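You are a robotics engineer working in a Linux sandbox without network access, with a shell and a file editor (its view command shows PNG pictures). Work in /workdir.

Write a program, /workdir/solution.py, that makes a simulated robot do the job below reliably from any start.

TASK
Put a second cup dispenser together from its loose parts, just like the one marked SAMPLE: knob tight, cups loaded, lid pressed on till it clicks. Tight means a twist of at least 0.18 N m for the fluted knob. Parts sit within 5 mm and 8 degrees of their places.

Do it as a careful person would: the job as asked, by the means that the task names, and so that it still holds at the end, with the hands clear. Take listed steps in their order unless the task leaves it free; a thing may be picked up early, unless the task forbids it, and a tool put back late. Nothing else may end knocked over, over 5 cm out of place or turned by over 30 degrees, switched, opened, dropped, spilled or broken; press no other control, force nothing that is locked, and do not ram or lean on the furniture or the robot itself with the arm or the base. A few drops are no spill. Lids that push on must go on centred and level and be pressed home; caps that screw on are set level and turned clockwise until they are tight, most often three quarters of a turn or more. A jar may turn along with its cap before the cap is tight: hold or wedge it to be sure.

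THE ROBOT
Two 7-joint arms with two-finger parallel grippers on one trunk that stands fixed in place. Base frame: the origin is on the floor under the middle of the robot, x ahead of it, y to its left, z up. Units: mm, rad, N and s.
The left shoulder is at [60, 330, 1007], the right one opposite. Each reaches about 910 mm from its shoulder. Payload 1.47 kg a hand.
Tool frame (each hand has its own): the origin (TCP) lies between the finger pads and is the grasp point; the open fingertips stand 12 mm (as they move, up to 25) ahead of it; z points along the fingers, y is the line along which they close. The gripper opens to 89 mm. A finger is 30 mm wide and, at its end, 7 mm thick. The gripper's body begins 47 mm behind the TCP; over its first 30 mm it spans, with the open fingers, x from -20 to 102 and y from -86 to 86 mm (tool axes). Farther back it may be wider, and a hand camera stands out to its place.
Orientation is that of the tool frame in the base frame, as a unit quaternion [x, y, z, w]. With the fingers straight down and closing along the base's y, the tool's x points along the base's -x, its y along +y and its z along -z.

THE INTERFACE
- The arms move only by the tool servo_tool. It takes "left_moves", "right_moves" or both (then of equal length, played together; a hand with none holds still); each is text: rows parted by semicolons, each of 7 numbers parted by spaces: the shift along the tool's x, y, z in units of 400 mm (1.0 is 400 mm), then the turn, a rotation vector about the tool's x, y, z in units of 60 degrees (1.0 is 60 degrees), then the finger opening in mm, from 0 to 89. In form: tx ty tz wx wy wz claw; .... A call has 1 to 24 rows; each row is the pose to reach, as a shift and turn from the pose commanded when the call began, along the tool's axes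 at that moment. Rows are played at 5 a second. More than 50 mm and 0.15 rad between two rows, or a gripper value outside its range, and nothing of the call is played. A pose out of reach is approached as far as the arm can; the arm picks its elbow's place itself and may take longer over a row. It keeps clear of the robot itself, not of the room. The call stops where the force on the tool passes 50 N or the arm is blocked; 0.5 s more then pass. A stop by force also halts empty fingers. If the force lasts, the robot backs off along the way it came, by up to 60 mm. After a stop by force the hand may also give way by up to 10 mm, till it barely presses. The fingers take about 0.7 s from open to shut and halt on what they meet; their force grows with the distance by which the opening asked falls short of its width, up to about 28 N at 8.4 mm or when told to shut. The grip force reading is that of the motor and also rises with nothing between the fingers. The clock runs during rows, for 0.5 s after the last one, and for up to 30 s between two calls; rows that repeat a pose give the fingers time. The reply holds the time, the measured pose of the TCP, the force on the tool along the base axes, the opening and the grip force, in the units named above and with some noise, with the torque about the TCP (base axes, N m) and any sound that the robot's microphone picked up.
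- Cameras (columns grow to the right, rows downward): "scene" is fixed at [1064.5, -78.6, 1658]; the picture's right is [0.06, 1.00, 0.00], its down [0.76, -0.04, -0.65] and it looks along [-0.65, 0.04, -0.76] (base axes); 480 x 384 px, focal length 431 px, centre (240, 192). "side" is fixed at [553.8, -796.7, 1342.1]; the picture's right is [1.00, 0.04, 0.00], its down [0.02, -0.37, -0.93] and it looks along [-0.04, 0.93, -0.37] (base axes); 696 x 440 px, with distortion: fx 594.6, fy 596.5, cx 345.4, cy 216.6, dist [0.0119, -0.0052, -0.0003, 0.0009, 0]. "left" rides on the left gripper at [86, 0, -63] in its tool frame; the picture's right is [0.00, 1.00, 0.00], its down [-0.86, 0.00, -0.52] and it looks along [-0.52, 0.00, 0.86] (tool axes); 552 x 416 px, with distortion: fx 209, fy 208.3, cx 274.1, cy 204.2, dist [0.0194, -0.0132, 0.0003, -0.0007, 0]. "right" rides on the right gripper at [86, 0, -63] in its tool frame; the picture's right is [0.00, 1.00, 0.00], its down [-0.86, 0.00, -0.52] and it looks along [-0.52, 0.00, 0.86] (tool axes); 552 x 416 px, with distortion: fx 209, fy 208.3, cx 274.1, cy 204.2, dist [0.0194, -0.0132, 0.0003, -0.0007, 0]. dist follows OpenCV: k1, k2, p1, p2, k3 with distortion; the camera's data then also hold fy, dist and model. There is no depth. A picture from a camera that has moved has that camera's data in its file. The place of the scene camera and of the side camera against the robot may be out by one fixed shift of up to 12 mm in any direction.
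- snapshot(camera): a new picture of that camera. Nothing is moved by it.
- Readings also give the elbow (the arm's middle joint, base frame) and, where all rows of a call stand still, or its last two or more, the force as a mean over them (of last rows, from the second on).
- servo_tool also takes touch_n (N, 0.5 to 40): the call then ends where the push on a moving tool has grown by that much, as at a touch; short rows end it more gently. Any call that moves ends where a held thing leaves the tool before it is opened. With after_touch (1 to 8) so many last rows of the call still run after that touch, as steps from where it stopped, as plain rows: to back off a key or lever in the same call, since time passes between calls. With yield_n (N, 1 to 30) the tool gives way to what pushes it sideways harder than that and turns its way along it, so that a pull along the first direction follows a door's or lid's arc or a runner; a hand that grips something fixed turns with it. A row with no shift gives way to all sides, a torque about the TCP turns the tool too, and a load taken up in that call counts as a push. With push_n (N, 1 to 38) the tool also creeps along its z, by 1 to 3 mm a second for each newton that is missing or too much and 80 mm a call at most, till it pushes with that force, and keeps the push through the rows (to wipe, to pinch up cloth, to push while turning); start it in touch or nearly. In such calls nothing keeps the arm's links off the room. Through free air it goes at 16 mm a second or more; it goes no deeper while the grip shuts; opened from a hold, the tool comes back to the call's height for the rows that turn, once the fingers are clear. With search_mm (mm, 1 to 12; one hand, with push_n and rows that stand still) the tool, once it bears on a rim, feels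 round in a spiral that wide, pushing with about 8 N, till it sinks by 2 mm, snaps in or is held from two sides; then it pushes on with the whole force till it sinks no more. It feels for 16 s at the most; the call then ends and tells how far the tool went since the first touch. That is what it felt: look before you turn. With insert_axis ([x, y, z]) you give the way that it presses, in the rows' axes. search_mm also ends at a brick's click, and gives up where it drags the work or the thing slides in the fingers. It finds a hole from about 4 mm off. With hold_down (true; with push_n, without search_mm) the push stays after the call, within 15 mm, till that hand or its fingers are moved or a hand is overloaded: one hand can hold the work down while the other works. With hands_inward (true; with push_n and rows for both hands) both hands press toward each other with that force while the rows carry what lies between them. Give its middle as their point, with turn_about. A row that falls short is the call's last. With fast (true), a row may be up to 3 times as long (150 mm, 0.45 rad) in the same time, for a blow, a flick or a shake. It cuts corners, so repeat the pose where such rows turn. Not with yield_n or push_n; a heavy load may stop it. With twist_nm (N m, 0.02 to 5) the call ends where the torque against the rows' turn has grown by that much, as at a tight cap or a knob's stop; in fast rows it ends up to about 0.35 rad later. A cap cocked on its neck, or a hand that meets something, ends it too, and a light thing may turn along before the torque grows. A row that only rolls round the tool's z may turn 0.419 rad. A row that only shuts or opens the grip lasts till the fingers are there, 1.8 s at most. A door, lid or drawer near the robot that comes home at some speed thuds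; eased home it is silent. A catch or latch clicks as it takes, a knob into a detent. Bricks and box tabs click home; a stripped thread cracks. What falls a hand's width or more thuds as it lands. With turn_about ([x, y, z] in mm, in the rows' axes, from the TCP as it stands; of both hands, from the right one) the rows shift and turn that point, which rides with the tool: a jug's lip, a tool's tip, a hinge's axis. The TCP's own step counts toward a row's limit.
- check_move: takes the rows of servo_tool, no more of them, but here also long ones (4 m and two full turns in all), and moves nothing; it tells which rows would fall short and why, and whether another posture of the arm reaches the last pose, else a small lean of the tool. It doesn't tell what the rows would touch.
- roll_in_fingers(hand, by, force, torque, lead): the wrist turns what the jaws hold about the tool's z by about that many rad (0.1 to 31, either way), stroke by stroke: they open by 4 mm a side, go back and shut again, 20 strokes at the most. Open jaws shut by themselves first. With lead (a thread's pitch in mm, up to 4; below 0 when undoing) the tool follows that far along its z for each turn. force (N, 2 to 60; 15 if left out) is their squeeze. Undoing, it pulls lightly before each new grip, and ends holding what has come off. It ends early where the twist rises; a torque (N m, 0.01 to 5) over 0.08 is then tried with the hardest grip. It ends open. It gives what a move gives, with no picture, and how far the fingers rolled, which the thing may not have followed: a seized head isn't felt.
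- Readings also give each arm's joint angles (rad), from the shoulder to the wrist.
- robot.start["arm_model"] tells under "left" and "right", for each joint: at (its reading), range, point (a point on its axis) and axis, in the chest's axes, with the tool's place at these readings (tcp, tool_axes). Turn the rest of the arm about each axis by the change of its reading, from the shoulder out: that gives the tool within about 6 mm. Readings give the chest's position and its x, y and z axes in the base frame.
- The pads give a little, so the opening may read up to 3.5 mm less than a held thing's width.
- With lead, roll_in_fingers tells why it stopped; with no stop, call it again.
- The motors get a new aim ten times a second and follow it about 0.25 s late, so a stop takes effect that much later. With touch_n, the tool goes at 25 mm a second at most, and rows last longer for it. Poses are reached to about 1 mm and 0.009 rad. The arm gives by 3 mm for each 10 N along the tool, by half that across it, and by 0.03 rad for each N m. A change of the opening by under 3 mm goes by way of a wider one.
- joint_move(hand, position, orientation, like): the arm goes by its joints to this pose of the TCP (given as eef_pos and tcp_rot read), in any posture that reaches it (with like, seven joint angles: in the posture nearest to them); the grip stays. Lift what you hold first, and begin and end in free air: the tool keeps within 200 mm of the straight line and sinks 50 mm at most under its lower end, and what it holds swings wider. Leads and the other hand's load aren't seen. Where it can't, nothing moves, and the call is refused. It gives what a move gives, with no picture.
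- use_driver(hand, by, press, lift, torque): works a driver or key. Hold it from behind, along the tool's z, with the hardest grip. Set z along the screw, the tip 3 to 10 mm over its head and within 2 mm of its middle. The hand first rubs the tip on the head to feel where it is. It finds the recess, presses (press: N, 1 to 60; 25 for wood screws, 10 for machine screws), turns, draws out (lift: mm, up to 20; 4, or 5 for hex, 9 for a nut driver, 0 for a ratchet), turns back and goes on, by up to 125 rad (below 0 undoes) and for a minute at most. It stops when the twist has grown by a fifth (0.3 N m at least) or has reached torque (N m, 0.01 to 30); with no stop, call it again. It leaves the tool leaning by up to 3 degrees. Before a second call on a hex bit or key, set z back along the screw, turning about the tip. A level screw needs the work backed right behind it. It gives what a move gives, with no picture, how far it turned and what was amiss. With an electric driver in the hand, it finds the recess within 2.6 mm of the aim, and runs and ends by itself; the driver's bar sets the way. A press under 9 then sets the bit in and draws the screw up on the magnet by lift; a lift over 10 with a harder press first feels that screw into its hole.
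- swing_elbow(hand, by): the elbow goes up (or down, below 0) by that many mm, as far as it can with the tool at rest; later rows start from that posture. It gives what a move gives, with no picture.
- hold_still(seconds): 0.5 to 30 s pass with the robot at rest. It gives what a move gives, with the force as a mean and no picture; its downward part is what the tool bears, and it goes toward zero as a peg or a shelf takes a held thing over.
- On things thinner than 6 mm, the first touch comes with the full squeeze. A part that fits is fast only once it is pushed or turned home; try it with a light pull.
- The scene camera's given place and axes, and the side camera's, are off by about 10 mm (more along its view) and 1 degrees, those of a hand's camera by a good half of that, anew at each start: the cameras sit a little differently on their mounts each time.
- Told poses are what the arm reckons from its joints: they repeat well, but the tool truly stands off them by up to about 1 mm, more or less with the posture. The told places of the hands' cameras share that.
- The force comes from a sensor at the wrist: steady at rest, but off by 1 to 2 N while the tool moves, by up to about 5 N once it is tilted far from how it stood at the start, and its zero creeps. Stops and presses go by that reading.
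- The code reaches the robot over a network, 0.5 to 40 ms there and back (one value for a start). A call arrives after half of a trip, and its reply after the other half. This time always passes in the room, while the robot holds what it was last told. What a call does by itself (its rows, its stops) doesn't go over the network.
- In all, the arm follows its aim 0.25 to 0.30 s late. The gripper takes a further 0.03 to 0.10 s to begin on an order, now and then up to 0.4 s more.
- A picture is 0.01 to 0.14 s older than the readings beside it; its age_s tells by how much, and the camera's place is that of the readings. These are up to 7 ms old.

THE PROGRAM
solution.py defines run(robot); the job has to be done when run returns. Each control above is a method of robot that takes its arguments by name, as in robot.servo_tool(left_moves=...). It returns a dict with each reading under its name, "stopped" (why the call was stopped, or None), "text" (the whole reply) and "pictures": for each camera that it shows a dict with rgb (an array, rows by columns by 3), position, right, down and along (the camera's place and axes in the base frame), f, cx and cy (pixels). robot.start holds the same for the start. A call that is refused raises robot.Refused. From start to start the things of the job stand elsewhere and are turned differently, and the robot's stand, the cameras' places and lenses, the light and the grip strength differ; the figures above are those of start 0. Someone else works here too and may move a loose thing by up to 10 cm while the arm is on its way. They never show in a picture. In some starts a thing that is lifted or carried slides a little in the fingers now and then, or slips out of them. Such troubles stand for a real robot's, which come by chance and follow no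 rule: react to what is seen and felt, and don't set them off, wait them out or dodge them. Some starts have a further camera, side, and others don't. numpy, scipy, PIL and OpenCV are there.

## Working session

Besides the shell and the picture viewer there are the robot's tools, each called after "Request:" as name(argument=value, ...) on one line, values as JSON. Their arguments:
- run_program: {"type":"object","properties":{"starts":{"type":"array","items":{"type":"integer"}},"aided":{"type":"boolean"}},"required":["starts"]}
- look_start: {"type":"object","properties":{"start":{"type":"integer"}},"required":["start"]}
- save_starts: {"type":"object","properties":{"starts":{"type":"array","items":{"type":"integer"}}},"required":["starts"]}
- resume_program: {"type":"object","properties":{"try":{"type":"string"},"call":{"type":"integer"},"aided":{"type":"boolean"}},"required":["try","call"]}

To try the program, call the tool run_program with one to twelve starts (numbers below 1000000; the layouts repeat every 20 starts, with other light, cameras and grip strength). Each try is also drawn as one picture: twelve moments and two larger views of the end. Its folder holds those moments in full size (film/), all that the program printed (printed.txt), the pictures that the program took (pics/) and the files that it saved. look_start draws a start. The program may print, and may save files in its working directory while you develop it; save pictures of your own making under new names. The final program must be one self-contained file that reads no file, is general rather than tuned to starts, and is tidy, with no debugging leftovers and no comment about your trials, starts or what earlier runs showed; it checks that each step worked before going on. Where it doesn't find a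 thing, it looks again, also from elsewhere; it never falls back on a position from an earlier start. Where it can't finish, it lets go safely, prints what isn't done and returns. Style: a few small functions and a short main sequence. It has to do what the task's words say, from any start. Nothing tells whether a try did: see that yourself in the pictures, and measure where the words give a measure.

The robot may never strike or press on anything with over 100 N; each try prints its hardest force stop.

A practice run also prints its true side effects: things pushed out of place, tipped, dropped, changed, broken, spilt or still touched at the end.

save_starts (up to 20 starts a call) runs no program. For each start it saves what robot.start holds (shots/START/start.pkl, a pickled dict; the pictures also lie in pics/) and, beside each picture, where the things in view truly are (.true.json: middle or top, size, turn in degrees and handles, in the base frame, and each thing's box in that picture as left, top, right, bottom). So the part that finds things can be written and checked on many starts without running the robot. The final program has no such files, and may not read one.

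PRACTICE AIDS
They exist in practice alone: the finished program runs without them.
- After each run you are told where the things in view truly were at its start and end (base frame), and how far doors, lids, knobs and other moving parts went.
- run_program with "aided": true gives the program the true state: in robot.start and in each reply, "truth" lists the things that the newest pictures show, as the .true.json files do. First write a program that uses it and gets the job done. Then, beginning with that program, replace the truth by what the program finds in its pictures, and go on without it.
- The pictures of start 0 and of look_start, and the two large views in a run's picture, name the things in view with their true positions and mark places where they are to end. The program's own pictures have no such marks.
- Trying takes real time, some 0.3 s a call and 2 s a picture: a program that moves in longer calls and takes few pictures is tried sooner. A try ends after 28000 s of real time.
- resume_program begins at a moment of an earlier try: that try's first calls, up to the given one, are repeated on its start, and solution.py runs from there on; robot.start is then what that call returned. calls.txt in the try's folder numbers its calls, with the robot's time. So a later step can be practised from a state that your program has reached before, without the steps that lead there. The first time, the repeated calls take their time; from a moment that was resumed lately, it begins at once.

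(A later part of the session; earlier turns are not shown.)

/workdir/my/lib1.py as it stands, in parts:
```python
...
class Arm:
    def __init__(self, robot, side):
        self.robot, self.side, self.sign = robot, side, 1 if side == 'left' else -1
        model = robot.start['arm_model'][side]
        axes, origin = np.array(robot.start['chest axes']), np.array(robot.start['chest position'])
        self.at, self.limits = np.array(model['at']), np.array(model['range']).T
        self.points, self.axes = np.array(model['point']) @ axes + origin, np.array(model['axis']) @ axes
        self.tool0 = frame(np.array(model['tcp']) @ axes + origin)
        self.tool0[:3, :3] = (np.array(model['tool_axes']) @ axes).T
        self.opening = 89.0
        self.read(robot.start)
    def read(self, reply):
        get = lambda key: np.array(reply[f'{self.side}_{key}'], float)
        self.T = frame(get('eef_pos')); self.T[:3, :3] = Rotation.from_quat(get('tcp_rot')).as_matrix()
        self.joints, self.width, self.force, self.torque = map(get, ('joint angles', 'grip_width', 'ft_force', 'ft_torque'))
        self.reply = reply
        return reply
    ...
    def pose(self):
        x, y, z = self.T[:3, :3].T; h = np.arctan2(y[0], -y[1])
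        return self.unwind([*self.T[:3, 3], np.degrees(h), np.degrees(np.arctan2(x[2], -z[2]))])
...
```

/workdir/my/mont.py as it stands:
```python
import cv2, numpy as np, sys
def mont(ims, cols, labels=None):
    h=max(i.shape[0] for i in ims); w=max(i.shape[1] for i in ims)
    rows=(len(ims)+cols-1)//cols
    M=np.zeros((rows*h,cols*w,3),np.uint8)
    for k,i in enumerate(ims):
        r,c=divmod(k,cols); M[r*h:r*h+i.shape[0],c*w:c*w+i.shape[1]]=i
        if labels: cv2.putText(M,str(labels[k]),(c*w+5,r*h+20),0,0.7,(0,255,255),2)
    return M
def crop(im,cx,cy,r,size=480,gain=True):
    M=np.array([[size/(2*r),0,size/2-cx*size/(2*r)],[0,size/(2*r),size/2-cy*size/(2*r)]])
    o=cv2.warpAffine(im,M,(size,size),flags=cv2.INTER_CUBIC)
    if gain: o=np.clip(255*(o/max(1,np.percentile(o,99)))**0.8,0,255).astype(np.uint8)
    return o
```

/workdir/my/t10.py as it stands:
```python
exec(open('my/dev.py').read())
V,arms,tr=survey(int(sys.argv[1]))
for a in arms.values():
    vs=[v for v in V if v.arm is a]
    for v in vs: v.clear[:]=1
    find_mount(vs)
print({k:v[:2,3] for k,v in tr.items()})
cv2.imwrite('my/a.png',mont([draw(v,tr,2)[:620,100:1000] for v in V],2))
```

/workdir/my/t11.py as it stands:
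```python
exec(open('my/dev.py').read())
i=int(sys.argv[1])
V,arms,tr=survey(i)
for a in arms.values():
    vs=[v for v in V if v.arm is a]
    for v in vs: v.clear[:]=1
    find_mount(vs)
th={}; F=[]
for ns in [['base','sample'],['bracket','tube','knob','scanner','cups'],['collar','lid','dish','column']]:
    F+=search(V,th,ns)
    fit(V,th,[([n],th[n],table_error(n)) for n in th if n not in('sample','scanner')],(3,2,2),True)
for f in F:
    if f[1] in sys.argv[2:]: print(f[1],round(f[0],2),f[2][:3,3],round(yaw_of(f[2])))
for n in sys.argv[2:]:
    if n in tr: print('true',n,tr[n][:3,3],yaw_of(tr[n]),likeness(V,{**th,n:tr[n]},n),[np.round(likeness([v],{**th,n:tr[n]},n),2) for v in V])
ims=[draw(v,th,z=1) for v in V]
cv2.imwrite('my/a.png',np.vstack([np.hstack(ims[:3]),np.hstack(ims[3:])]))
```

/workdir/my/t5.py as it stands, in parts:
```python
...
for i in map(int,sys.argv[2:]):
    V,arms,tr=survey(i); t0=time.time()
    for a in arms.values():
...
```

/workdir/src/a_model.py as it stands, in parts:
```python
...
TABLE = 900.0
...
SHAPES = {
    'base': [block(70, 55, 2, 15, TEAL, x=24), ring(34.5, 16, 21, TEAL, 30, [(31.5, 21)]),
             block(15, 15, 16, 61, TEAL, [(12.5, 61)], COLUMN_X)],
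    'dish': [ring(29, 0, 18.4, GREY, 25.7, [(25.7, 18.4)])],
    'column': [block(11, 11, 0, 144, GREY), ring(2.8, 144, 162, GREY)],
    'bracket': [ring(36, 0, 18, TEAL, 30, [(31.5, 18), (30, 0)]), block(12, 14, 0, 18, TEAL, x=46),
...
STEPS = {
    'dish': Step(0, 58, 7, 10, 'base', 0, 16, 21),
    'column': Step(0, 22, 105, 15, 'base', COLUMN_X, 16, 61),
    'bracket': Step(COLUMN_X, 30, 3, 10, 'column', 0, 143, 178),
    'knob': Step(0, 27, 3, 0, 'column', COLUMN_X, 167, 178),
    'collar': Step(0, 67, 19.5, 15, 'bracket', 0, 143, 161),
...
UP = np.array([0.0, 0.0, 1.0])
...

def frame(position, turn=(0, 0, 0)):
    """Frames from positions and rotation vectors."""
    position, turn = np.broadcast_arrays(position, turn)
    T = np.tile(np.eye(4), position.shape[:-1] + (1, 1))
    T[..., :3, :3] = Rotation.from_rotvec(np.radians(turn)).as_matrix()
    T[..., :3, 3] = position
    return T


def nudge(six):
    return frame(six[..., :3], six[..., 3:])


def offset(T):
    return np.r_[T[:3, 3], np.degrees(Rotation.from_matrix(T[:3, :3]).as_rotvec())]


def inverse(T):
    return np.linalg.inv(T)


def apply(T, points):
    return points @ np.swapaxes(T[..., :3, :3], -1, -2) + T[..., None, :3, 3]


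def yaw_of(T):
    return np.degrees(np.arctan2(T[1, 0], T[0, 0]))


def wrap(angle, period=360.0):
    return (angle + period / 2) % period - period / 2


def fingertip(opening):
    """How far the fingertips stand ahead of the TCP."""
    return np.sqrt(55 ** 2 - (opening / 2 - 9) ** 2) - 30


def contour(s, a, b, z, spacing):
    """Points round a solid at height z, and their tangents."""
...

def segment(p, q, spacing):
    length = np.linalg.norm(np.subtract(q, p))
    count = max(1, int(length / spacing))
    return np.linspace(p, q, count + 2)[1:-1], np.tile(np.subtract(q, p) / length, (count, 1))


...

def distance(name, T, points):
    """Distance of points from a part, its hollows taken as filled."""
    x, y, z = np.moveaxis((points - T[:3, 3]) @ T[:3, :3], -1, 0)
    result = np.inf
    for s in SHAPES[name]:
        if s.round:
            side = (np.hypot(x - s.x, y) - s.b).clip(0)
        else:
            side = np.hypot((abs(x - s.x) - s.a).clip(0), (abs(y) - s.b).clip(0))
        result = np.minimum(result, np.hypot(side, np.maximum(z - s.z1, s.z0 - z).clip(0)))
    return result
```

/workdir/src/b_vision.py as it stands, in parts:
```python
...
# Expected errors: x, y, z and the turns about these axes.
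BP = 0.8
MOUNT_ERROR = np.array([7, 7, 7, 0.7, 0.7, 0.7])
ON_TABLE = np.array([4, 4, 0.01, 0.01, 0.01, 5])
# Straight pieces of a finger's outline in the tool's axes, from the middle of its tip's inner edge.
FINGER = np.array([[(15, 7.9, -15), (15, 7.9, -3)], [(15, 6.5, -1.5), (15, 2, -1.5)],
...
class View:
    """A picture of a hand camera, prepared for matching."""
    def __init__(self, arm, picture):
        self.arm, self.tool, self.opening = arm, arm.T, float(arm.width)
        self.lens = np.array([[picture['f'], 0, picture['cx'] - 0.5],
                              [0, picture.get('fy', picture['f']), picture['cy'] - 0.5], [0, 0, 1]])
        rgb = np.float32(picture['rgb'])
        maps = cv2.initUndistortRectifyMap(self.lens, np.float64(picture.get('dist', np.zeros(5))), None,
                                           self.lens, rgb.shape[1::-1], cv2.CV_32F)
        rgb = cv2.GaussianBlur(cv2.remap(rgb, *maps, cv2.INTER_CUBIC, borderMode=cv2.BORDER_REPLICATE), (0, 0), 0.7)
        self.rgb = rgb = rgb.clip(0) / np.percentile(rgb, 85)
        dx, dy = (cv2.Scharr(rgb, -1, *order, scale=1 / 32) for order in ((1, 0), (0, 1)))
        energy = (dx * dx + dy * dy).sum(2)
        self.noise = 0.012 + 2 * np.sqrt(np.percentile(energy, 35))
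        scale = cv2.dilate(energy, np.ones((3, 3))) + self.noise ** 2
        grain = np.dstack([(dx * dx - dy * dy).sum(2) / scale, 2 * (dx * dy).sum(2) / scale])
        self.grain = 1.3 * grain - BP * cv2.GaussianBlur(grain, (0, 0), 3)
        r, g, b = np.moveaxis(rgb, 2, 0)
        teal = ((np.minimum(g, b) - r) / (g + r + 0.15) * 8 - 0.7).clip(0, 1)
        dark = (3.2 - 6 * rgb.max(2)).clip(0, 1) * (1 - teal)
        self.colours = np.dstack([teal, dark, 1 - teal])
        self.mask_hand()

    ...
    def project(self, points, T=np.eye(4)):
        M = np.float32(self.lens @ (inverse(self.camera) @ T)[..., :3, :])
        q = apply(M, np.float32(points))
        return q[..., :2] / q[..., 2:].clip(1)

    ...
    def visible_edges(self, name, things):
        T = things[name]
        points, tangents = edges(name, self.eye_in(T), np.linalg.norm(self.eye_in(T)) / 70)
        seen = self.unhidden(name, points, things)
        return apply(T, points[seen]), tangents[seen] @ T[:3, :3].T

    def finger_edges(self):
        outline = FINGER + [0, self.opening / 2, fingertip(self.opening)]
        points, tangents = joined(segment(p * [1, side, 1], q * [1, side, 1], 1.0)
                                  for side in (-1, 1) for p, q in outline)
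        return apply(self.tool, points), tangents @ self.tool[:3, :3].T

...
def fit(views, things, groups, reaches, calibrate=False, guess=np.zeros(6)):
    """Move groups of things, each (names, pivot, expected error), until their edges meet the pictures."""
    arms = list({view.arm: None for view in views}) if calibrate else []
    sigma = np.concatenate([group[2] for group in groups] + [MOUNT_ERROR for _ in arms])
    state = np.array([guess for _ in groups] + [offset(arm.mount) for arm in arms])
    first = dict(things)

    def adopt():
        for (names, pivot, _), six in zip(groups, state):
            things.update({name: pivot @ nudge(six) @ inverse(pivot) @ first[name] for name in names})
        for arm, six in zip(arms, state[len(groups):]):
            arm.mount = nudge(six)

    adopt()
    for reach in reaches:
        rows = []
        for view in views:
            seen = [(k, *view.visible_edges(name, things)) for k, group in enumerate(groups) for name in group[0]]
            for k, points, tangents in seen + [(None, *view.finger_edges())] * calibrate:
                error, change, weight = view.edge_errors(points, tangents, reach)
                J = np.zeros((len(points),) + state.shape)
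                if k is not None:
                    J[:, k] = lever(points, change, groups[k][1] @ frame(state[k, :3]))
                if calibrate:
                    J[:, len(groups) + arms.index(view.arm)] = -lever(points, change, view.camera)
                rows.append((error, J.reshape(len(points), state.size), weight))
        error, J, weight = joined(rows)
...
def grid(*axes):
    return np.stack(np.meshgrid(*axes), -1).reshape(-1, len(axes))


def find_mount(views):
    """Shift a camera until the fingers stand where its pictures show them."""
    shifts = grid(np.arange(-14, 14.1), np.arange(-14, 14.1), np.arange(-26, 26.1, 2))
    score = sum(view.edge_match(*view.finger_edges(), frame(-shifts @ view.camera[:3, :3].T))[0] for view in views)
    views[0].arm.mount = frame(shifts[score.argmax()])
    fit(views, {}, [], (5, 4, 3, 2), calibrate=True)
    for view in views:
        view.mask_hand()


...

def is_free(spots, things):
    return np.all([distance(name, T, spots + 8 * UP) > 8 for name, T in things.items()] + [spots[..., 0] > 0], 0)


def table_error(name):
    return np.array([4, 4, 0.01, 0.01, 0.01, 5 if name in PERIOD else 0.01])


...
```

```bash
cd /workdir && python3 - <<'E'
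s=open('src/a_model.py').read()
old=s[s.index("def distance("):]
new='''def distances(name, T, points):
    """Distance of points from each solid of a part, its hollows taken as filled."""
    x, y, z = np.moveaxis((points - T[:3, 3]) @ T[:3, :3], -1, 0)
    for s in SHAPES[name]:
        if s.round:
            side = (np.hypot(x - s.x, y) - s.b).clip(0)
        else:
            side = np.hypot((abs(x - s.x) - s.a).clip(0), (abs(y) - s.b).clip(0))
        yield np.hypot(side, np.maximum(z - s.z1, s.z0 - z).clip(0))


def is_free(spots, things, margin=8):
    free = np.ones(spots.shape[:-1], bool)
    for name, T in things.items():
        for distance in distances(name, T, spots + 8 * UP):
            free &= distance > margin
    return free


def height(name):
    return max(s.z1 for s in SHAPES[name])


def seat(name, things):
    """Where a part belongs."""
    return things['base'] @ frame([STEPS[name].x, 0, STEPS[name].z])
'''
s=s.replace(old,new)
s=s.replace("""def segment(p, q, spacing):
    length = np.linalg.norm(np.subtract(q, p))
""","""def segment(p, q, spacing):
    length = np.linalg.norm(np.subtract(q, p)) + 1e-9
""")
open('src/a_model.py','w').write(s)
s=open('src/b_vision.py').read()
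old=s[s.index("def is_free("):s.index("def table_error")]
s=s.replace(old,'')
s=s.replace("BP = 0.8\n","").replace("BP * cv2","0.8 * cv2")
s=s.replace("ON_TABLE = np.array([4, 4, 0.01, 0.01, 0.01, 5])\n","")
s=s.replace("""    shifts = grid(np.arange(-14, 14.1)""","""    for view in views:
        view.clear[:] = 1
    shifts = grid(np.arange(-14, 14.1)""")
open('src/b_vision.py','w').write(s)
E
cat > src/c_arm.py <<'E'

# ---------------------------------------------------------------- the arms

OPEN = 89.0


class Setback(Exception):
    """A step did not work out."""


def tool_frames(poses):
    poses = np.asarray(poses, float)
    heading, tilt = np.radians(poses[..., 3:4]), np.radians(poses[..., 4:5])
    ahead = np.concatenate([np.cos(heading), np.sin(heading), 0 * heading], -1)
    x, z = ahead * np.cos(tilt) + UP * np.sin(tilt), ahead * np.sin(tilt) - UP * np.cos(tilt)
    T = frame(poses[..., :3])
    T[..., :3, :3] = np.stack([x, np.cross(z, x), z], -1)
    return T


def pose_of(T):
    x, y, z = T[:3, :3].T
    return np.r_[T[:3, 3], np.degrees([np.arctan2(y[0], -y[1]), np.arctan2(x[2], -z[2])])]


def raised(poses, by):
    return np.asarray(poses) + np.multiply.outer(by, [0, 0, 1, 0, 0])


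def sample_path(waypoints, step):
    """Poses along straight lines, at most a step apart; a degree counts as 6 mm."""
    poses = [waypoints[:1]]
    for a, b in zip(waypoints, waypoints[1:]):
        length = max(np.linalg.norm(b[:3] - a[:3]), 6 * np.linalg.norm(b[3:] - a[3:]))
        poses.append(np.linspace(a, b, int(np.ceil(length / step)) + 1)[1:])
    return np.concatenate(poses)


def hand_spheres(opening):
    """The hand with its camera and wrist as spheres (x, y, z, radius) in the tool's frame."""
    tip, y = fingertip(opening), opening / 2
    half = [(x, y + 4, tip - back, 4) for x in (-11, 0, 11) for back in (4, 14, 26)]
    half += [(-6, y + 9, tip - 40, 11), (6, y + 9, tip - 40, 11), (0, y + 24, tip - 58, 14),
             (0, y / 2 + 50, -72, 14), (0, 25, -72, 26), (0, 20, -110, 38)]
    middle = [(0, 0, -72, 26), (-42, 0, -97, 28), (92, 0, -72, 24), (58, 0, -96, 12),
              (0, 0, -150, 54), (0, 0, -195, 50), (0, 0, -240, 52)]
    return np.r_[half, np.multiply(half, [1, -1, 1, 1]), middle]


def part_spheres(name, T, radius=3):
    points = np.concatenate([contour(s, s.b - radius if s.round else s.a - radius, s.b - radius, z, 22)[0]
                             for s in SHAPES[name] for z in np.arange(s.z0 + radius, s.z1, 30)])
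    return np.c_[apply(T, points), np.full(len(points), radius)]


class Arm:
    """One arm: its readings, its model and its moves."""

    def __init__(self, robot, side):
        self.robot, self.side, self.sign = robot, side, 1 if side == 'left' else -1
        model = robot.start['arm_model'][side]
        axes, origin = np.array(robot.start['chest axes']), np.array(robot.start['chest position'])
        self.zero_joints, self.limits = np.array(model['at']), np.array(model['range']).T
        self.points, self.axes = model['point'] @ axes + origin, model['axis'] @ axes
        self.zero_tool = frame(model['tcp'] @ axes + origin)
        self.zero_tool[:3, :3] = (model['tool_axes'] @ axes).T
        self.read(robot.start)
        picture = robot.start['pictures'][side]
        camera = frame(picture['position'])
        camera[:3, :3] = np.transpose([picture[axis] for axis in ('right', 'down', 'along')])
        self.camera, self.mount = inverse(self.T) @ camera, np.eye(4)
        self.opening = OPEN
        self.held = None

    def read(self, reply):
        position, turn, self.width, self.force, self.torque = (
            np.array(reply[f'{self.side}_{key}'], float)
            for key in ('eef_pos', 'tcp_rot', 'grip_width', 'ft_force', 'ft_torque'))
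        self.T = frame(position, np.degrees(Rotation.from_quat(turn).as_rotvec()))
        self.pose = self.unwind(pose_of(self.T))

    def bearing(self, poses):
        """Direction from the shoulder to the hand."""
        return np.degrees(np.arctan2(poses[..., 1] - self.points[0, 1], poses[..., 0] - self.points[0, 0]))

    def unwind(self, poses):
        poses = np.array(poses, float)
        poses[..., 3] = self.bearing(poses) + wrap(poses[..., 3] - self.bearing(poses))
        return poses

    def links(self, joints):
        """The tool's frames and the joints' points and axes at these joint angles."""
        T, points, axes = frame(np.zeros((len(joints), 3))), [], []
        for point, axis, turn in zip(self.points, self.axes, np.degrees(joints - self.zero_joints).T):
            points.append(T[:, :3, :3] @ point + T[:, :3, 3])
            axes.append(T[:, :3, :3] @ axis)
            T = T @ frame(point, np.outer(turn, axis)) @ frame(-point)
        return T @ self.zero_tool, np.stack(points, 1), np.stack(axes, 1)

    def solve(self, poses):
        """Joint angles for the poses, and which of them are within easy reach."""
        goal, bearing = tool_frames(poses), np.radians(self.bearing(poses))
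        twist = self.sign * (np.radians(poses[:, 3]) - bearing)
        joints = [0, -0.1, 0, 1.6, 0, 1.4, 0] + np.outer(twist, [-0.2, 0, 0.2, 0, 0, 0, 1])
        joints[:, 0] -= self.sign * bearing
        for _ in range(14):
            T, points, axes = self.links(joints)
            turn = Rotation.from_matrix(goal[:, :3, :3] @ T[:, :3, :3].swapaxes(1, 2)).as_rotvec()
            error = np.c_[(goal - T)[:, :3, 3] / 300, turn]
            J = np.concatenate([np.cross(axes, T[:, None, :3, 3] - points) / 300, axes], 2)
            change = (J @ np.linalg.solve(J.swapaxes(1, 2) @ J + 1e-3 * np.eye(6), error[..., None]))[..., 0]
            change /= np.maximum(1, 2 * abs(change).max(1, keepdims=True))
            joints = np.clip(joints + change, self.limits[0] + 0.12, self.limits[1] - 0.12)
        return joints, (np.linalg.norm(error, axis=1) < 3e-3) & (joints[:, 3] > 0.62) & (abs(twist) < 2.9)

    def risk(self, poses, things, opening, held=None):
        """For each pose: a cost that grows as the arm nears things, and its smallest gap to them."""
        shape, poses = poses.shape[:-1], poses.reshape(-1, 5)
        joints, reached = self.solve(poses)
        _, points, axes = self.links(joints)
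        elbow, wrist, across = points[:, 3], points[:, 5], axes[:, 5]
        back = axes[:, 4] * np.sign(np.sum(axes[:, 4] * (elbow - wrist), 1, keepdims=True))
        arm = [wrist + by * across for by in (-55, 0, 55)] + [wrist + by * back for by in range(60, 301, 60)] + [elbow]
        hand = np.r_[hand_spheres(opening), part_spheres(*held)] if held else hand_spheres(opening)
        centres = np.concatenate([apply(tool_frames(poses), hand[:, :3]), np.stack(arm, 1)], 1)
        radii = np.r_[hand[:, 3], 52, 55, 52, 85, 70, 58, 55, 55, 80]
        gaps = [centres[..., 2] - TABLE + np.where(radii < 12, 20, -20)]
        gaps += [distance for name, T in things.items() for distance in distances(name, T, centres)]
        gaps = (np.array(gaps) - radii).min(2)
        cost = (4 * (8 - gaps).clip(0) + 0.5 * (25 - gaps).clip(0)).sum(0) + 1000 * ~reached
        return cost.reshape(shape), np.where(reached, gaps.min(0), -np.inf).reshape(shape)

    def send(self, frames, openings=None, **options):
        """Play one call of rows, given as tool frames in the base frame."""
        rows = [np.r_[offset(inverse(self.T) @ T) / [400, 400, 400, 60, 60, 60], opening]
                for T, opening in zip(frames, openings or [self.opening] * len(frames))]
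        text = ';'.join(' '.join(f'{value:.5f}' for value in row) for row in rows)
        reply = self.robot.servo_tool(**{self.side + '_moves': text}, **options)
        self.read(reply)
        if self.held and self.width < STEPS[self.held[0]].width - 8:
            name, self.held = self.held[0], None
            raise Setback(f'the {name} slipped out of the fingers')
        return reply

    def move(self, *waypoints, step=40, **stops):
        """Go through the waypoints. Tell whether one of the given stops ended the move."""
        path = sample_path(np.array([self.pose, *waypoints, waypoints[-1]]), step)
        path = np.r_[path[1:], path[-1:]]
        for part in np.array_split(path, -(-len(path) // 24)):
            why = self.send(tool_frames(part), **stops)['stopped']
            if why and not stops:
                raise Setback(f'the {self.side} arm was {why}')
            if why:
                return True
        return False

    def go_to(self, goal):
        """Go straight to a pose in free air, and make sure of it."""
        self.move(goal, step=20)
        if np.linalg.norm((self.pose - goal)[:3]) > 1:
            self.move(goal, step=20)
        if abs(self.pose - goal).max() > 3:
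            raise Setback(f'the {self.side} arm fell short of its goal')

    def travel(self, goal, things):
        """Go up, across and down to a pose by the way that keeps clearest of the things."""
        goal, routes = self.unwind(goal), []
        for level, pull in product(np.arange(0, 330, 30) + max(self.pose[2], goal[2]), (0, 0.15, 0.3)):
            corners = [np.r_[p[:2] + pull * (self.points[0, :2] - p[:2]), level, p[3:]] for p in (self.pose, goal)]
            routes.append(np.array([self.pose, *corners, goal]))
        paths = [sample_path(route, 20) for route in routes]
        costs, _ = self.risk(np.concatenate(paths), things, float(self.width) if self.held else self.opening, self.held)
        costs = np.split(costs, np.cumsum([len(path) for path in paths])[:-1])
        self.move(*routes[np.argmin([(cost + 1).sum() for cost in costs])][1:])

    def grip(self, opening):
        self.opening = opening
        self.send([self.T])

    def look(self):
        return View(self, self.robot.snapshot(camera=self.side)['pictures'][self.side])
E
cat > src/d_plan.py <<'E'

# ---------------------------------------------------------------- planning

STROKE = 120

Plan = namedtuple('Plan', 'cost gap arm grasp place')


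def grasp_poses(name, T, headings, tilt):
    """Poses at which the fingers hold a part that stands upright at T."""
    step = STEPS[name]
    pad_height = step.low + 8 * np.cos(np.radians(tilt)) + 15 * abs(np.sin(np.radians(tilt)))
    poses = np.array([[*apply(T, np.array([step.grip_x, 0, pad_height]))[0], h, tilt] for h in headings])
    poses[:, :3] -= tool_frames(poses)[:, :3, 2] * (fingertip(step.width) - 8)
    return poses


def hover_height(name):
    return max(60, height(name) - STEPS[name].low + 25)


def entry_height(name):
    return STEPS[name].entry - STEPS[name].z


def viewpoints(name, places):
    """Poses above and behind the places, from which the camera sees past the held part."""
    ahead = tool_frames(places * [1, 1, 1, 1, 0])[..., :3, 0]
    return raised(places, entry_height(name) + 30) - 45 * np.pad(ahead, [(0, 0)] * (ahead.ndim - 1) + [(0, 2)])


def rate(arm, lines, things, opening):
    """Cost and smallest gap of each row of poses."""
    lines = np.stack(lines, 1)
    cost, gap = arm.risk(lines, things, opening)
    return cost.max(1) + abs(lines[..., 3] - arm.bearing(lines)).max(1) / 12, gap.min(1)


def plans(arm, name, tilt, things, target):
    """The best way for this arm and tilt to take a part to the target."""
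    step = STEPS[name]
    others = {other: T for other, T in things.items() if other != name}
    turns = np.arange(0, 360, {'column': 90, 'bracket': 180}.get(name, 15))
    grasps, places = (arm.unwind(grasp_poses(name, T, yaw_of(T) + turns, tilt)) for T in (things[name], target))
    to_grasp = list(raised(grasps[:, None], np.linspace(0, hover_height(name), 4)).swapaxes(0, 1))
    to_place = list(raised(places[:, None], np.linspace(34 * (name == 'cups'), entry_height(name) + 15, 4)).swapaxes(0, 1))
    to_place.append(viewpoints(name, places))
    if name == 'knob':
        to_place += [places - [0, 0, 0, turn, 0] for turn in range(20, STROKE + 41, 20)]
    grasp_cost, grasp_gap = rate(arm, to_grasp, others, min(OPEN, step.width + 24))
    place_cost, place_gap = rate(arm, to_place, others, min(OPEN, step.width + 14))
    cost = grasp_cost[:, None] + place_cost + abs(grasps[:, None, 3] - places[:, 3]) / 40 + abs(tilt - step.tilt) / 2
    if name == 'bracket':
        cost[~np.eye(2, dtype=bool)] = np.inf
    i, j = np.unravel_index(cost.argmin(), cost.shape)
    return Plan(cost[i, j], (grasp_gap[i],place_gap[j]), arm, grasps[i], places[j])


def plan(arms, name, things):
    return min((plans(arm, name, tilt, things, seat(name, things)) for arm in arms for tilt in range(-10, 51, 10)),
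               key=lambda option: option.cost)
E
cat > my/dev.py <<'E'
import pickle,time,sys,glob,json
sys.path.insert(0,'/workdir/my')
from mont import *
exec(''.join(open(f).read() for f in sorted(glob.glob('/workdir/src/[a-y]_*.py'))))
np.set_printoptions(suppress=True,precision=2,linewidth=160)
NAMES = {'dispenser base': ('base', 24), 'drip dish': ('dish', 0), 'square column': ('column', 0), 'ring bracket': ('bracket', 25.5), 'collar': ('collar', 0),
  'clear tube': ('tube', 0), 'cup stack': ('cups', 0), 'fluted knob': ('knob', 0), 'dispenser lid': ('lid', 0), 'sample cup dispenser': ('sample', 23)}
def true_things(truth):
    out = {}
    for t in truth:
        if t['name'] in NAMES:
            n, off = NAMES[t['name']]
            out[n] = frame([*t['centre'][:2], t['foot_top_z'][0]], UP*(t['yaw'] + 90)) @ frame([-off, 0, 0])
    return out
class FA:
    def __init__(s): s.mount=np.eye(4); s.camera=nudge(np.array([86.1,0,-62.9,-24.4,-24.4,87.57]))
def mkviews(L,arms=None):
    arms=arms or {'left':FA(),'right':FA()}; V=[]
    for l in L:
        a=arms[l['cam']]; a.T=l['T']; a.width=l['width']; V.append(View(a,l['pic']))
    return V,arms
def layout(i):
    th=[]
    for c in ['scene','side','left','right']:
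        try: th+=json.load(open(f'/workdir/shots/{i%20}/pics/000_{c}.true.json'))['things']
        except FileNotFoundError: pass
    return true_things(th)
def logged_survey(i):
    L=pickle.load(open(glob.glob(f'/workdir/runs/01[01]_start{i}/log.pkl')[0],'rb'))
    return (*mkviews(L),layout(i))
class FR:
    def __init__(s,i): s.start=pickle.load(open(f'/workdir/shots/{i}/start.pkl','rb'))
def draw(v,things,z=2,fingers=False):
    im=np.uint8(np.clip(v.rgb[:,:,::-1]*190,0,255)); im[v.clear<.5,0]|=64
    im=cv2.resize(im,None,fx=z,fy=z,interpolation=cv2.INTER_CUBIC)
    for P in [v.visible_edges(n,things)[0] for n in things]+[v.finger_edges()[0]]*fingers:
        for a in v.project(P): cv2.circle(im,tuple(int(t) for t in (a*z+(z-1)/2)*8),8,(0,0,255),-1,cv2.LINE_AA,3)
    return im
E
sed -i 's/=survey(/=logged_survey(/' my/t5.py my/t10.py my/t11.py
cat > my/tplan.py <<'E'
exec(open('my/dev.py').read())
for i in map(int,sys.argv[1:]):
    R=FR(i); arms=[Arm(R,'left'),Arm(R,'right')]; th=layout(i); line=''; t0=time.time()
    for n in STEPS:
        p=plan(arms,n,th); th[n]=seat(n,th)
        line+=f'|{n[:3]} {p.arm.side[0]}{p.grasp[4]:.0f} {p.cost:.0f} {p.gap[0]:.0f},{p.gap[1]:.0f}'.ljust(19)
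    print(f'{i:2d}',line,int(time.time()-t0),flush=True)
E
export OMP_NUM_THREADS=1 OPENBLAS_NUM_THREADS=1
(python3 my/tplan.py $(seq 0 9) > /tmp/a.txt 2>&1 & python3 my/tplan.py $(seq 10 19) > /tmp/b.txt 2>&1; wait; cat /tmp/a.txt /tmp/b.txt)
```

```text
 0 |dis r10 21 28,8   |col r10 5 40,62   |bra r10 25 26,11  |kno r0 56 25,5    |col r20 12 26,10  |tub r30 97 -5,37  |cup r30 10 28,9   |lid r50 283 -7,7   3
 1 |dis r10 17 34,8   |col r10 4 47,50   |bra r10 17 26,11  |kno r40 81 13,6   |col r20 16 24,10  |tub r30 1 48,37   |cup r30 10 32,9   |lid r40 41 24,7    3
 2 |dis l10 18 30,6   |col l10 4 90,60   |bra l10 13 26,11  |kno r0 57 24,5    |col l10 11 25,10  |tub r30 1 27,35   |cup r30 11 22,9   |lid r50 46 24,7    3
 3 |dis r10 16 34,8   |col l0 14 25,46   |bra r10 12 26,11  |kno l10 62 26,6   |col r20 11 47,10  |tub r30 7 22,37   |cup r30 11 133,9  |lid l20 25 37,7    3
 4 |dis l-10 32 29,8  |col l20 7 57,62   |bra r10 14 26,11  |kno r40 81 25,6   |col l20 12 38,10  |tub r30 1 48,37   |cup l30 11 29,9   |lid r20 31 23,7    3
 5 |dis r10 20 27,8   |col r10 5 48,47   |bra r10 13 26,11  |kno l0 67 14,5    |col r20 12 25,10  |tub r30 3 24,37   |cup r30 10 39,9   |lid r50 55 17,7    3
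 6 |dis r-10 36 27,8  |col l10 6 78,39   |bra r10 25 26,11  |kno l0 58 25,5    |col r20 17 19,10  |tub r30 3 23,37   |cup r30 15 21,9   |lid l20 263 -7,7   3
 7 |dis r10 16 28,8   |col r20 8 24,62   |bra r10 19 26,11  |kno r20 64 22,6   |col l20 12 47,10  |tub r30 1 59,37   |cup r30 10 70,9   |lid r20 29 30,7    3
 8 |dis r10 19 29,8   |col r10 5 65,62   |bra r10 16 26,11  |kno r0 57 25,5    |col r20 12 27,10  |tub r30 6 23,37   |cup l30 10 26,9   |lid r20 30 24,7    3
 9 |dis l10 31 15,6   |col r20 5 73,62   |bra r20 18 27,11  |kno l0 60 24,5    |col r20 16 24,10  |tub r30 2 24,37   |cup l30 10 34,9   |lid l50 237 -5,7   3
10 |dis r10 18 34,8   |col l20 4 44,31   |bra r10 14 26,11  |kno l0 55 25,5    |col r20 14 24,10  |tub r30 3 28,37   |cup r30 10 41,9   |lid r50 170 -4,7   3
11 |dis l30 36 20,7   |col l10 9 81,62   |bra r10 26 26,11  |kno l10 80 11,6   |col l20 14 28,10  |tub r30 1 28,37   |cup r30 10 55,9   |lid r20 34 20,7    3
12 |dis r10 23 34,8   |col l10 5 90,56   |bra r10 24 26,11  |kno l0 63 10,5    |col r20 11 24,10  |tub l30 42 8,36   |cup r30 10 28,9   |lid l20 145 0,7    3
13 |dis l10 19 28,8   |col l20 4 59,62   |bra r10 27 26,11  |kno r10 58 22,6   |col l20 11 47,10  |tub r30 5 25,36   |cup r30 10 66,9   |lid l50 52 17,7    3
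14 |dis l10 17 34,8   |col l10 9 40,62   |bra l10 19 26,11  |kno r10 58 26,6   |col l20 14 23,10  |tub r30 1 72,37   |cup r30 11 83,9   |lid r20 29 30,7    3
15 |dis l10 16 34,8   |col r10 8 60,62   |bra r10 28 14,11  |kno r20 68 22,6   |col l20 13 29,10  |tub r30 1 34,37   |cup r30 10 56,9   |lid r20 25 32,7    3
16 |dis l10 16 26,8   |col r10 4 41,62   |bra r10 22 26,11  |kno l0 55 25,5    |col r20 34 16,10  |tub r10 13 23,35  |cup r30 10 30,9   |lid r20 25 37,7    3
17 |dis r-10 34 26,7  |col r10 4 90,56   |bra r10 21 26,11  |kno r0 56 25,5    |col r20 13 27,10  |tub r20 15 9,37   |cup r30 12 25,9   |lid l50 283 -5,7   3
18 |dis l10 18 29,8   |col l20 7 42,62   |bra r10 29 26,11  |kno r20 67 23,6   |col l20 12 37,10  |tub r10 51 1,36   |cup r30 10 57,9   |lid r20 33 22,7    3
19 |dis r10 16 34,8   |col l20 4 98,38   |bra r10 1029 26,-inf|kno r0 59 25,5    |col r20 11 47,10  |tub r20 7 26,37   |cup r30 10 35,9   |lid l50 217 -2,7   3
```

```bash
cd /workdir && cat > my/tplan2.py <<'E'
exec(open('my/dev.py').read())
for i in map(int,sys.argv[1:]):
    R=FR(i); arms=[Arm(R,'left'),Arm(R,'right')]; th=layout(i)
    for n in ['dish','column','bracket']: th[n]=seat(n,th)
    line=''
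    for tilt in (0,10,20):
        for arm in arms:
            S=seat('knob',th); b=arm.bearing(S[:3,3])
            P=grasp_poses('knob',S,b+np.arange(-160,161,10),tilt)
            c,g=arm.risk(P,{'sample':th['sample']},42)
            ok=''.join('#' if x>10 else '.' if x==-np.inf else 'x' for x in g)
            line+=f' {arm.side[0]}{tilt} {max(map(len,ok.replace("x",".").split(".")))*10-10:3d}'
    print(i,line)
    th=layout(i)
    for n in STEPS:
        s=''
        for m in ('tube','cups','lid'):
            if list(STEPS).index(m)>=list(STEPS).index(n):
                p=plan(arms,m,{k:v for k,v in th.items()}) if 0 else None
                best=-99
                for arm in arms:
                    for tilt in range(-10,51,10):
                        G=arm.unwind(grasp_poses(m,th[m],np.arange(0,360,15),tilt))
                        c,g=arm.risk(raised(G[:,None],np.array([0,30,60])),{k:v for k,v in th.items() if k!=m},min(89,STEPS[m].width+24))
                        best=max(best,g.min(1).max())
                s+=f' {m[0]}{best:.0f}'
        print('   ',n[:4],s,end=' |')
        th[n]=seat(n,th)
    print(flush=True)
E
export OMP_NUM_THREADS=1 OPENBLAS_NUM_THREADS=1
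(python3 my/tplan2.py 0 1 4 6 7 9 > /tmp/a.txt 2>&1 & python3 my/tplan2.py 10 11 12 15 17 18 19 > /tmp/b.txt 2>&1; wait; cat /tmp/a.txt /tmp/b.txt)
python3 - <<'E'
import pickle,cv2,numpy as np
L=pickle.load(open('/workdir/runs/005_start14/log.pkl','rb'))
print([(k,l['tag']) for k,l in enumerate(L)])
L6=pickle.load(open('/workdir/runs/006_start14/log.pkl','rb'))
print([(k,l['tag']) for k,l in enumerate(L6)])
import sys; sys.path.insert(0,'/workdir/my')
from mont import *
ims=[l['pic']['rgb'][:,:,::-1][20:330,116:436] for l in L6 if 'above' in l['tag'] or 'hover' in l['tag']]
cv2.imwrite('/workdir/my/a.png',mont(ims,6))
E
```

```text
0  l0 300 r0 300 l10 180 r10 280 l20 180 r20 220
    dish  t-3 c40 l29 |    colu  t-3 c40 l29 |    brac  t-3 c65 l29 |    knob  t-3 c60 l22 |    coll  t-3 c60 l22 |    tube  t-3 c60 l22 |    cups  c60 l-4 |    lid  l0 |
1  l0 320 r0 300 l10 300 r10 200 l20 280 r20 180
    dish  t52 c80 l35 |    colu  t52 c80 l35 |    brac  t72 c111 l12 |    knob  t72 c111 l8 |    coll  t72 c111 l8 |    tube  t72 c111 l8 |    cups  c111 l8 |    lid  l24 |
4  l0 -10 r0 320 l10 140 r10 160 l20 160 r20 160
    dish  t40 c120 l37 |    colu  t40 c116 l37 |    brac  t70 c116 l37 |    knob  t70 c64 l33 |    coll  t70 c64 l33 |    tube  t70 c64 l33 |    cups  c58 l37 |    lid  l37 |
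6  l0 300 r0 -10 l10 300 r10 140 l20 220 r20 140
    dish  t44 c108 l19 |    colu  t44 c104 l19 |    brac  t52 c113 l5 |    knob  t52 c58 l2 |    coll  t52 c58 l2 |    tube  t52 c58 l2 |    cups  c51 l7 |    lid  l7 |
7  l0 -10 r0 320 l10 140 r10 160 l20 160 r20 160
    dish  t72 c48 l37 |    colu  t72 c48 l37 |    brac  t72 c107 l37 |    knob  t72 c102 l37 |    coll  t72 c102 l37 |    tube  t72 c102 l37 |    cups  c120 l37 |    lid  l37 |
9  l0 300 r0 -10 l10 240 r10 -10 l20 200 r20  80
    dish  t18 c104 l23 |    colu  t18 c100 l23 |    brac  t60 c100 l5 |    knob  t60 c69 l-2 |    coll  t60 c69 l-2 |    tube  t60 c69 l-2 |    cups  c64 l-10 |    lid  l-10 |
10  l0 320 r0 300 l10 300 r10 240 l20 240 r20 200
    dish  t19 c134 l23 |    colu  t19 c133 l23 |    brac  t53 c133 l15 |    knob  t52 c86 l10 |    coll  t52 c86 l10 |    tube  t52 c86 l10 |    cups  c83 l-4 |    lid  l-4 |
11  l0 320 r0 320 l10 320 r10 300 l20 300 r20 300
    dish  t25 c65 l37 |    colu  t25 c65 l37 |    brac  t51 c65 l36 |    knob  t33 c65 l36 |    coll  t33 c65 l36 |    tube  t33 c65 l36 |    cups  c138 l22 |    lid  l37 |
12  l0 300 r0 300 l10 300 r10 180 l20 240 r20 180
    dish  t8 c93 l22 |    colu  t8 c93 l22 |    brac  t8 c86 l19 |    knob  t8 c73 l13 |    coll  t8 c73 l13 |    tube  t8 c73 l9 |    cups  c73 l3 |    lid  l3 |
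15  l0 -10 r0 320 l10 140 r10 160 l20 160 r20 160
    dish  t55 c93 l37 |    colu  t55 c93 l37 |    brac  t64 c124 l37 |    knob  t64 c102 l37 |    coll  t64 c102 l37 |    tube  t64 c102 l37 |    cups  c100 l37 |    lid  l37 |
17  l0 300 r0 300 l10 180 r10 220 l20 180 r20 200
    dish  t6 c83 l30 |    colu  t6 c83 l30 |    brac  t6 c66 l20 |    knob  t6 c66 l16 |    coll  t6 c66 l16 |    tube  t6 c66 l13 |    cups  c68 l6 |    lid  l6 |
18  l0 -10 r0 320 l10 140 r10 160 l20 160 r20 160
    dish  t5 c54 l25 |    colu  t5 c54 l25 |    brac  t5 c75 l18 |    knob  t5 c69 l17 |    coll  t5 c69 l17 |    tube  t5 c69 l17 |    cups  c117 l17 |    lid  l37 |
19  l0 300 r0 300 l10 180 r10 220 l20 180 r20 200
    dish  t30 c91 l25 |    colu  t30 c91 l25 |    brac  t22 c109 l17 |    knob  t22 c98 l13 |    coll  t22 c98 l13 |    tube  t22 c98 l13 |    cups  c98 l9 |    lid  l9 |
[(0, 'dish hover'), (1, 'dish lifted'), (2, 'dish above'), (3, 'dish done'), (4, 'column hover'), (5, 'column lifted'), (6, 'column above'), (7, 'column done'), (8, 'bracket hover'), (9, 'bracket lifted'), (10, 'bracket above'), (11, 'bracket done'), (12, 'knob hover'), (13, 'knob lifted'), (14, 'knob above'), (15, 'knob done'), (16, 'collar hover'), (17, 'collar lifted'), (18, 'collar above'), (19, 'collar done'), (20, 'tube hover'), (21, 'tube lifted'), (22, 'tube above'), (23, 'tube done'), (24, 'cups hover'), (25, 'cups lifted'), (26, 'cups above'), (27, 'cups done'), (28, 'lid hover'), (29, 'lid lifted'), (30, 'lid above'), (31, 'lid done')]
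[(0, 'collar hover'), (1, 'collar lifted'), (2, 'collar above'), (3, 'collar lifted'), (4, 'collar above'), (5, 'collar done'), (6, 'tube hover'), (7, 'tube lifted'), (8, 'tube above'), (9, 'tube done'), (10, 'cups hover'), (11, 'cups lifted'), (12, 'cups above'), (13, 'cups done'), (14, 'lid hover'), (15, 'lid lifted'), (16, 'lid above'), (17, 'lid done')]
```

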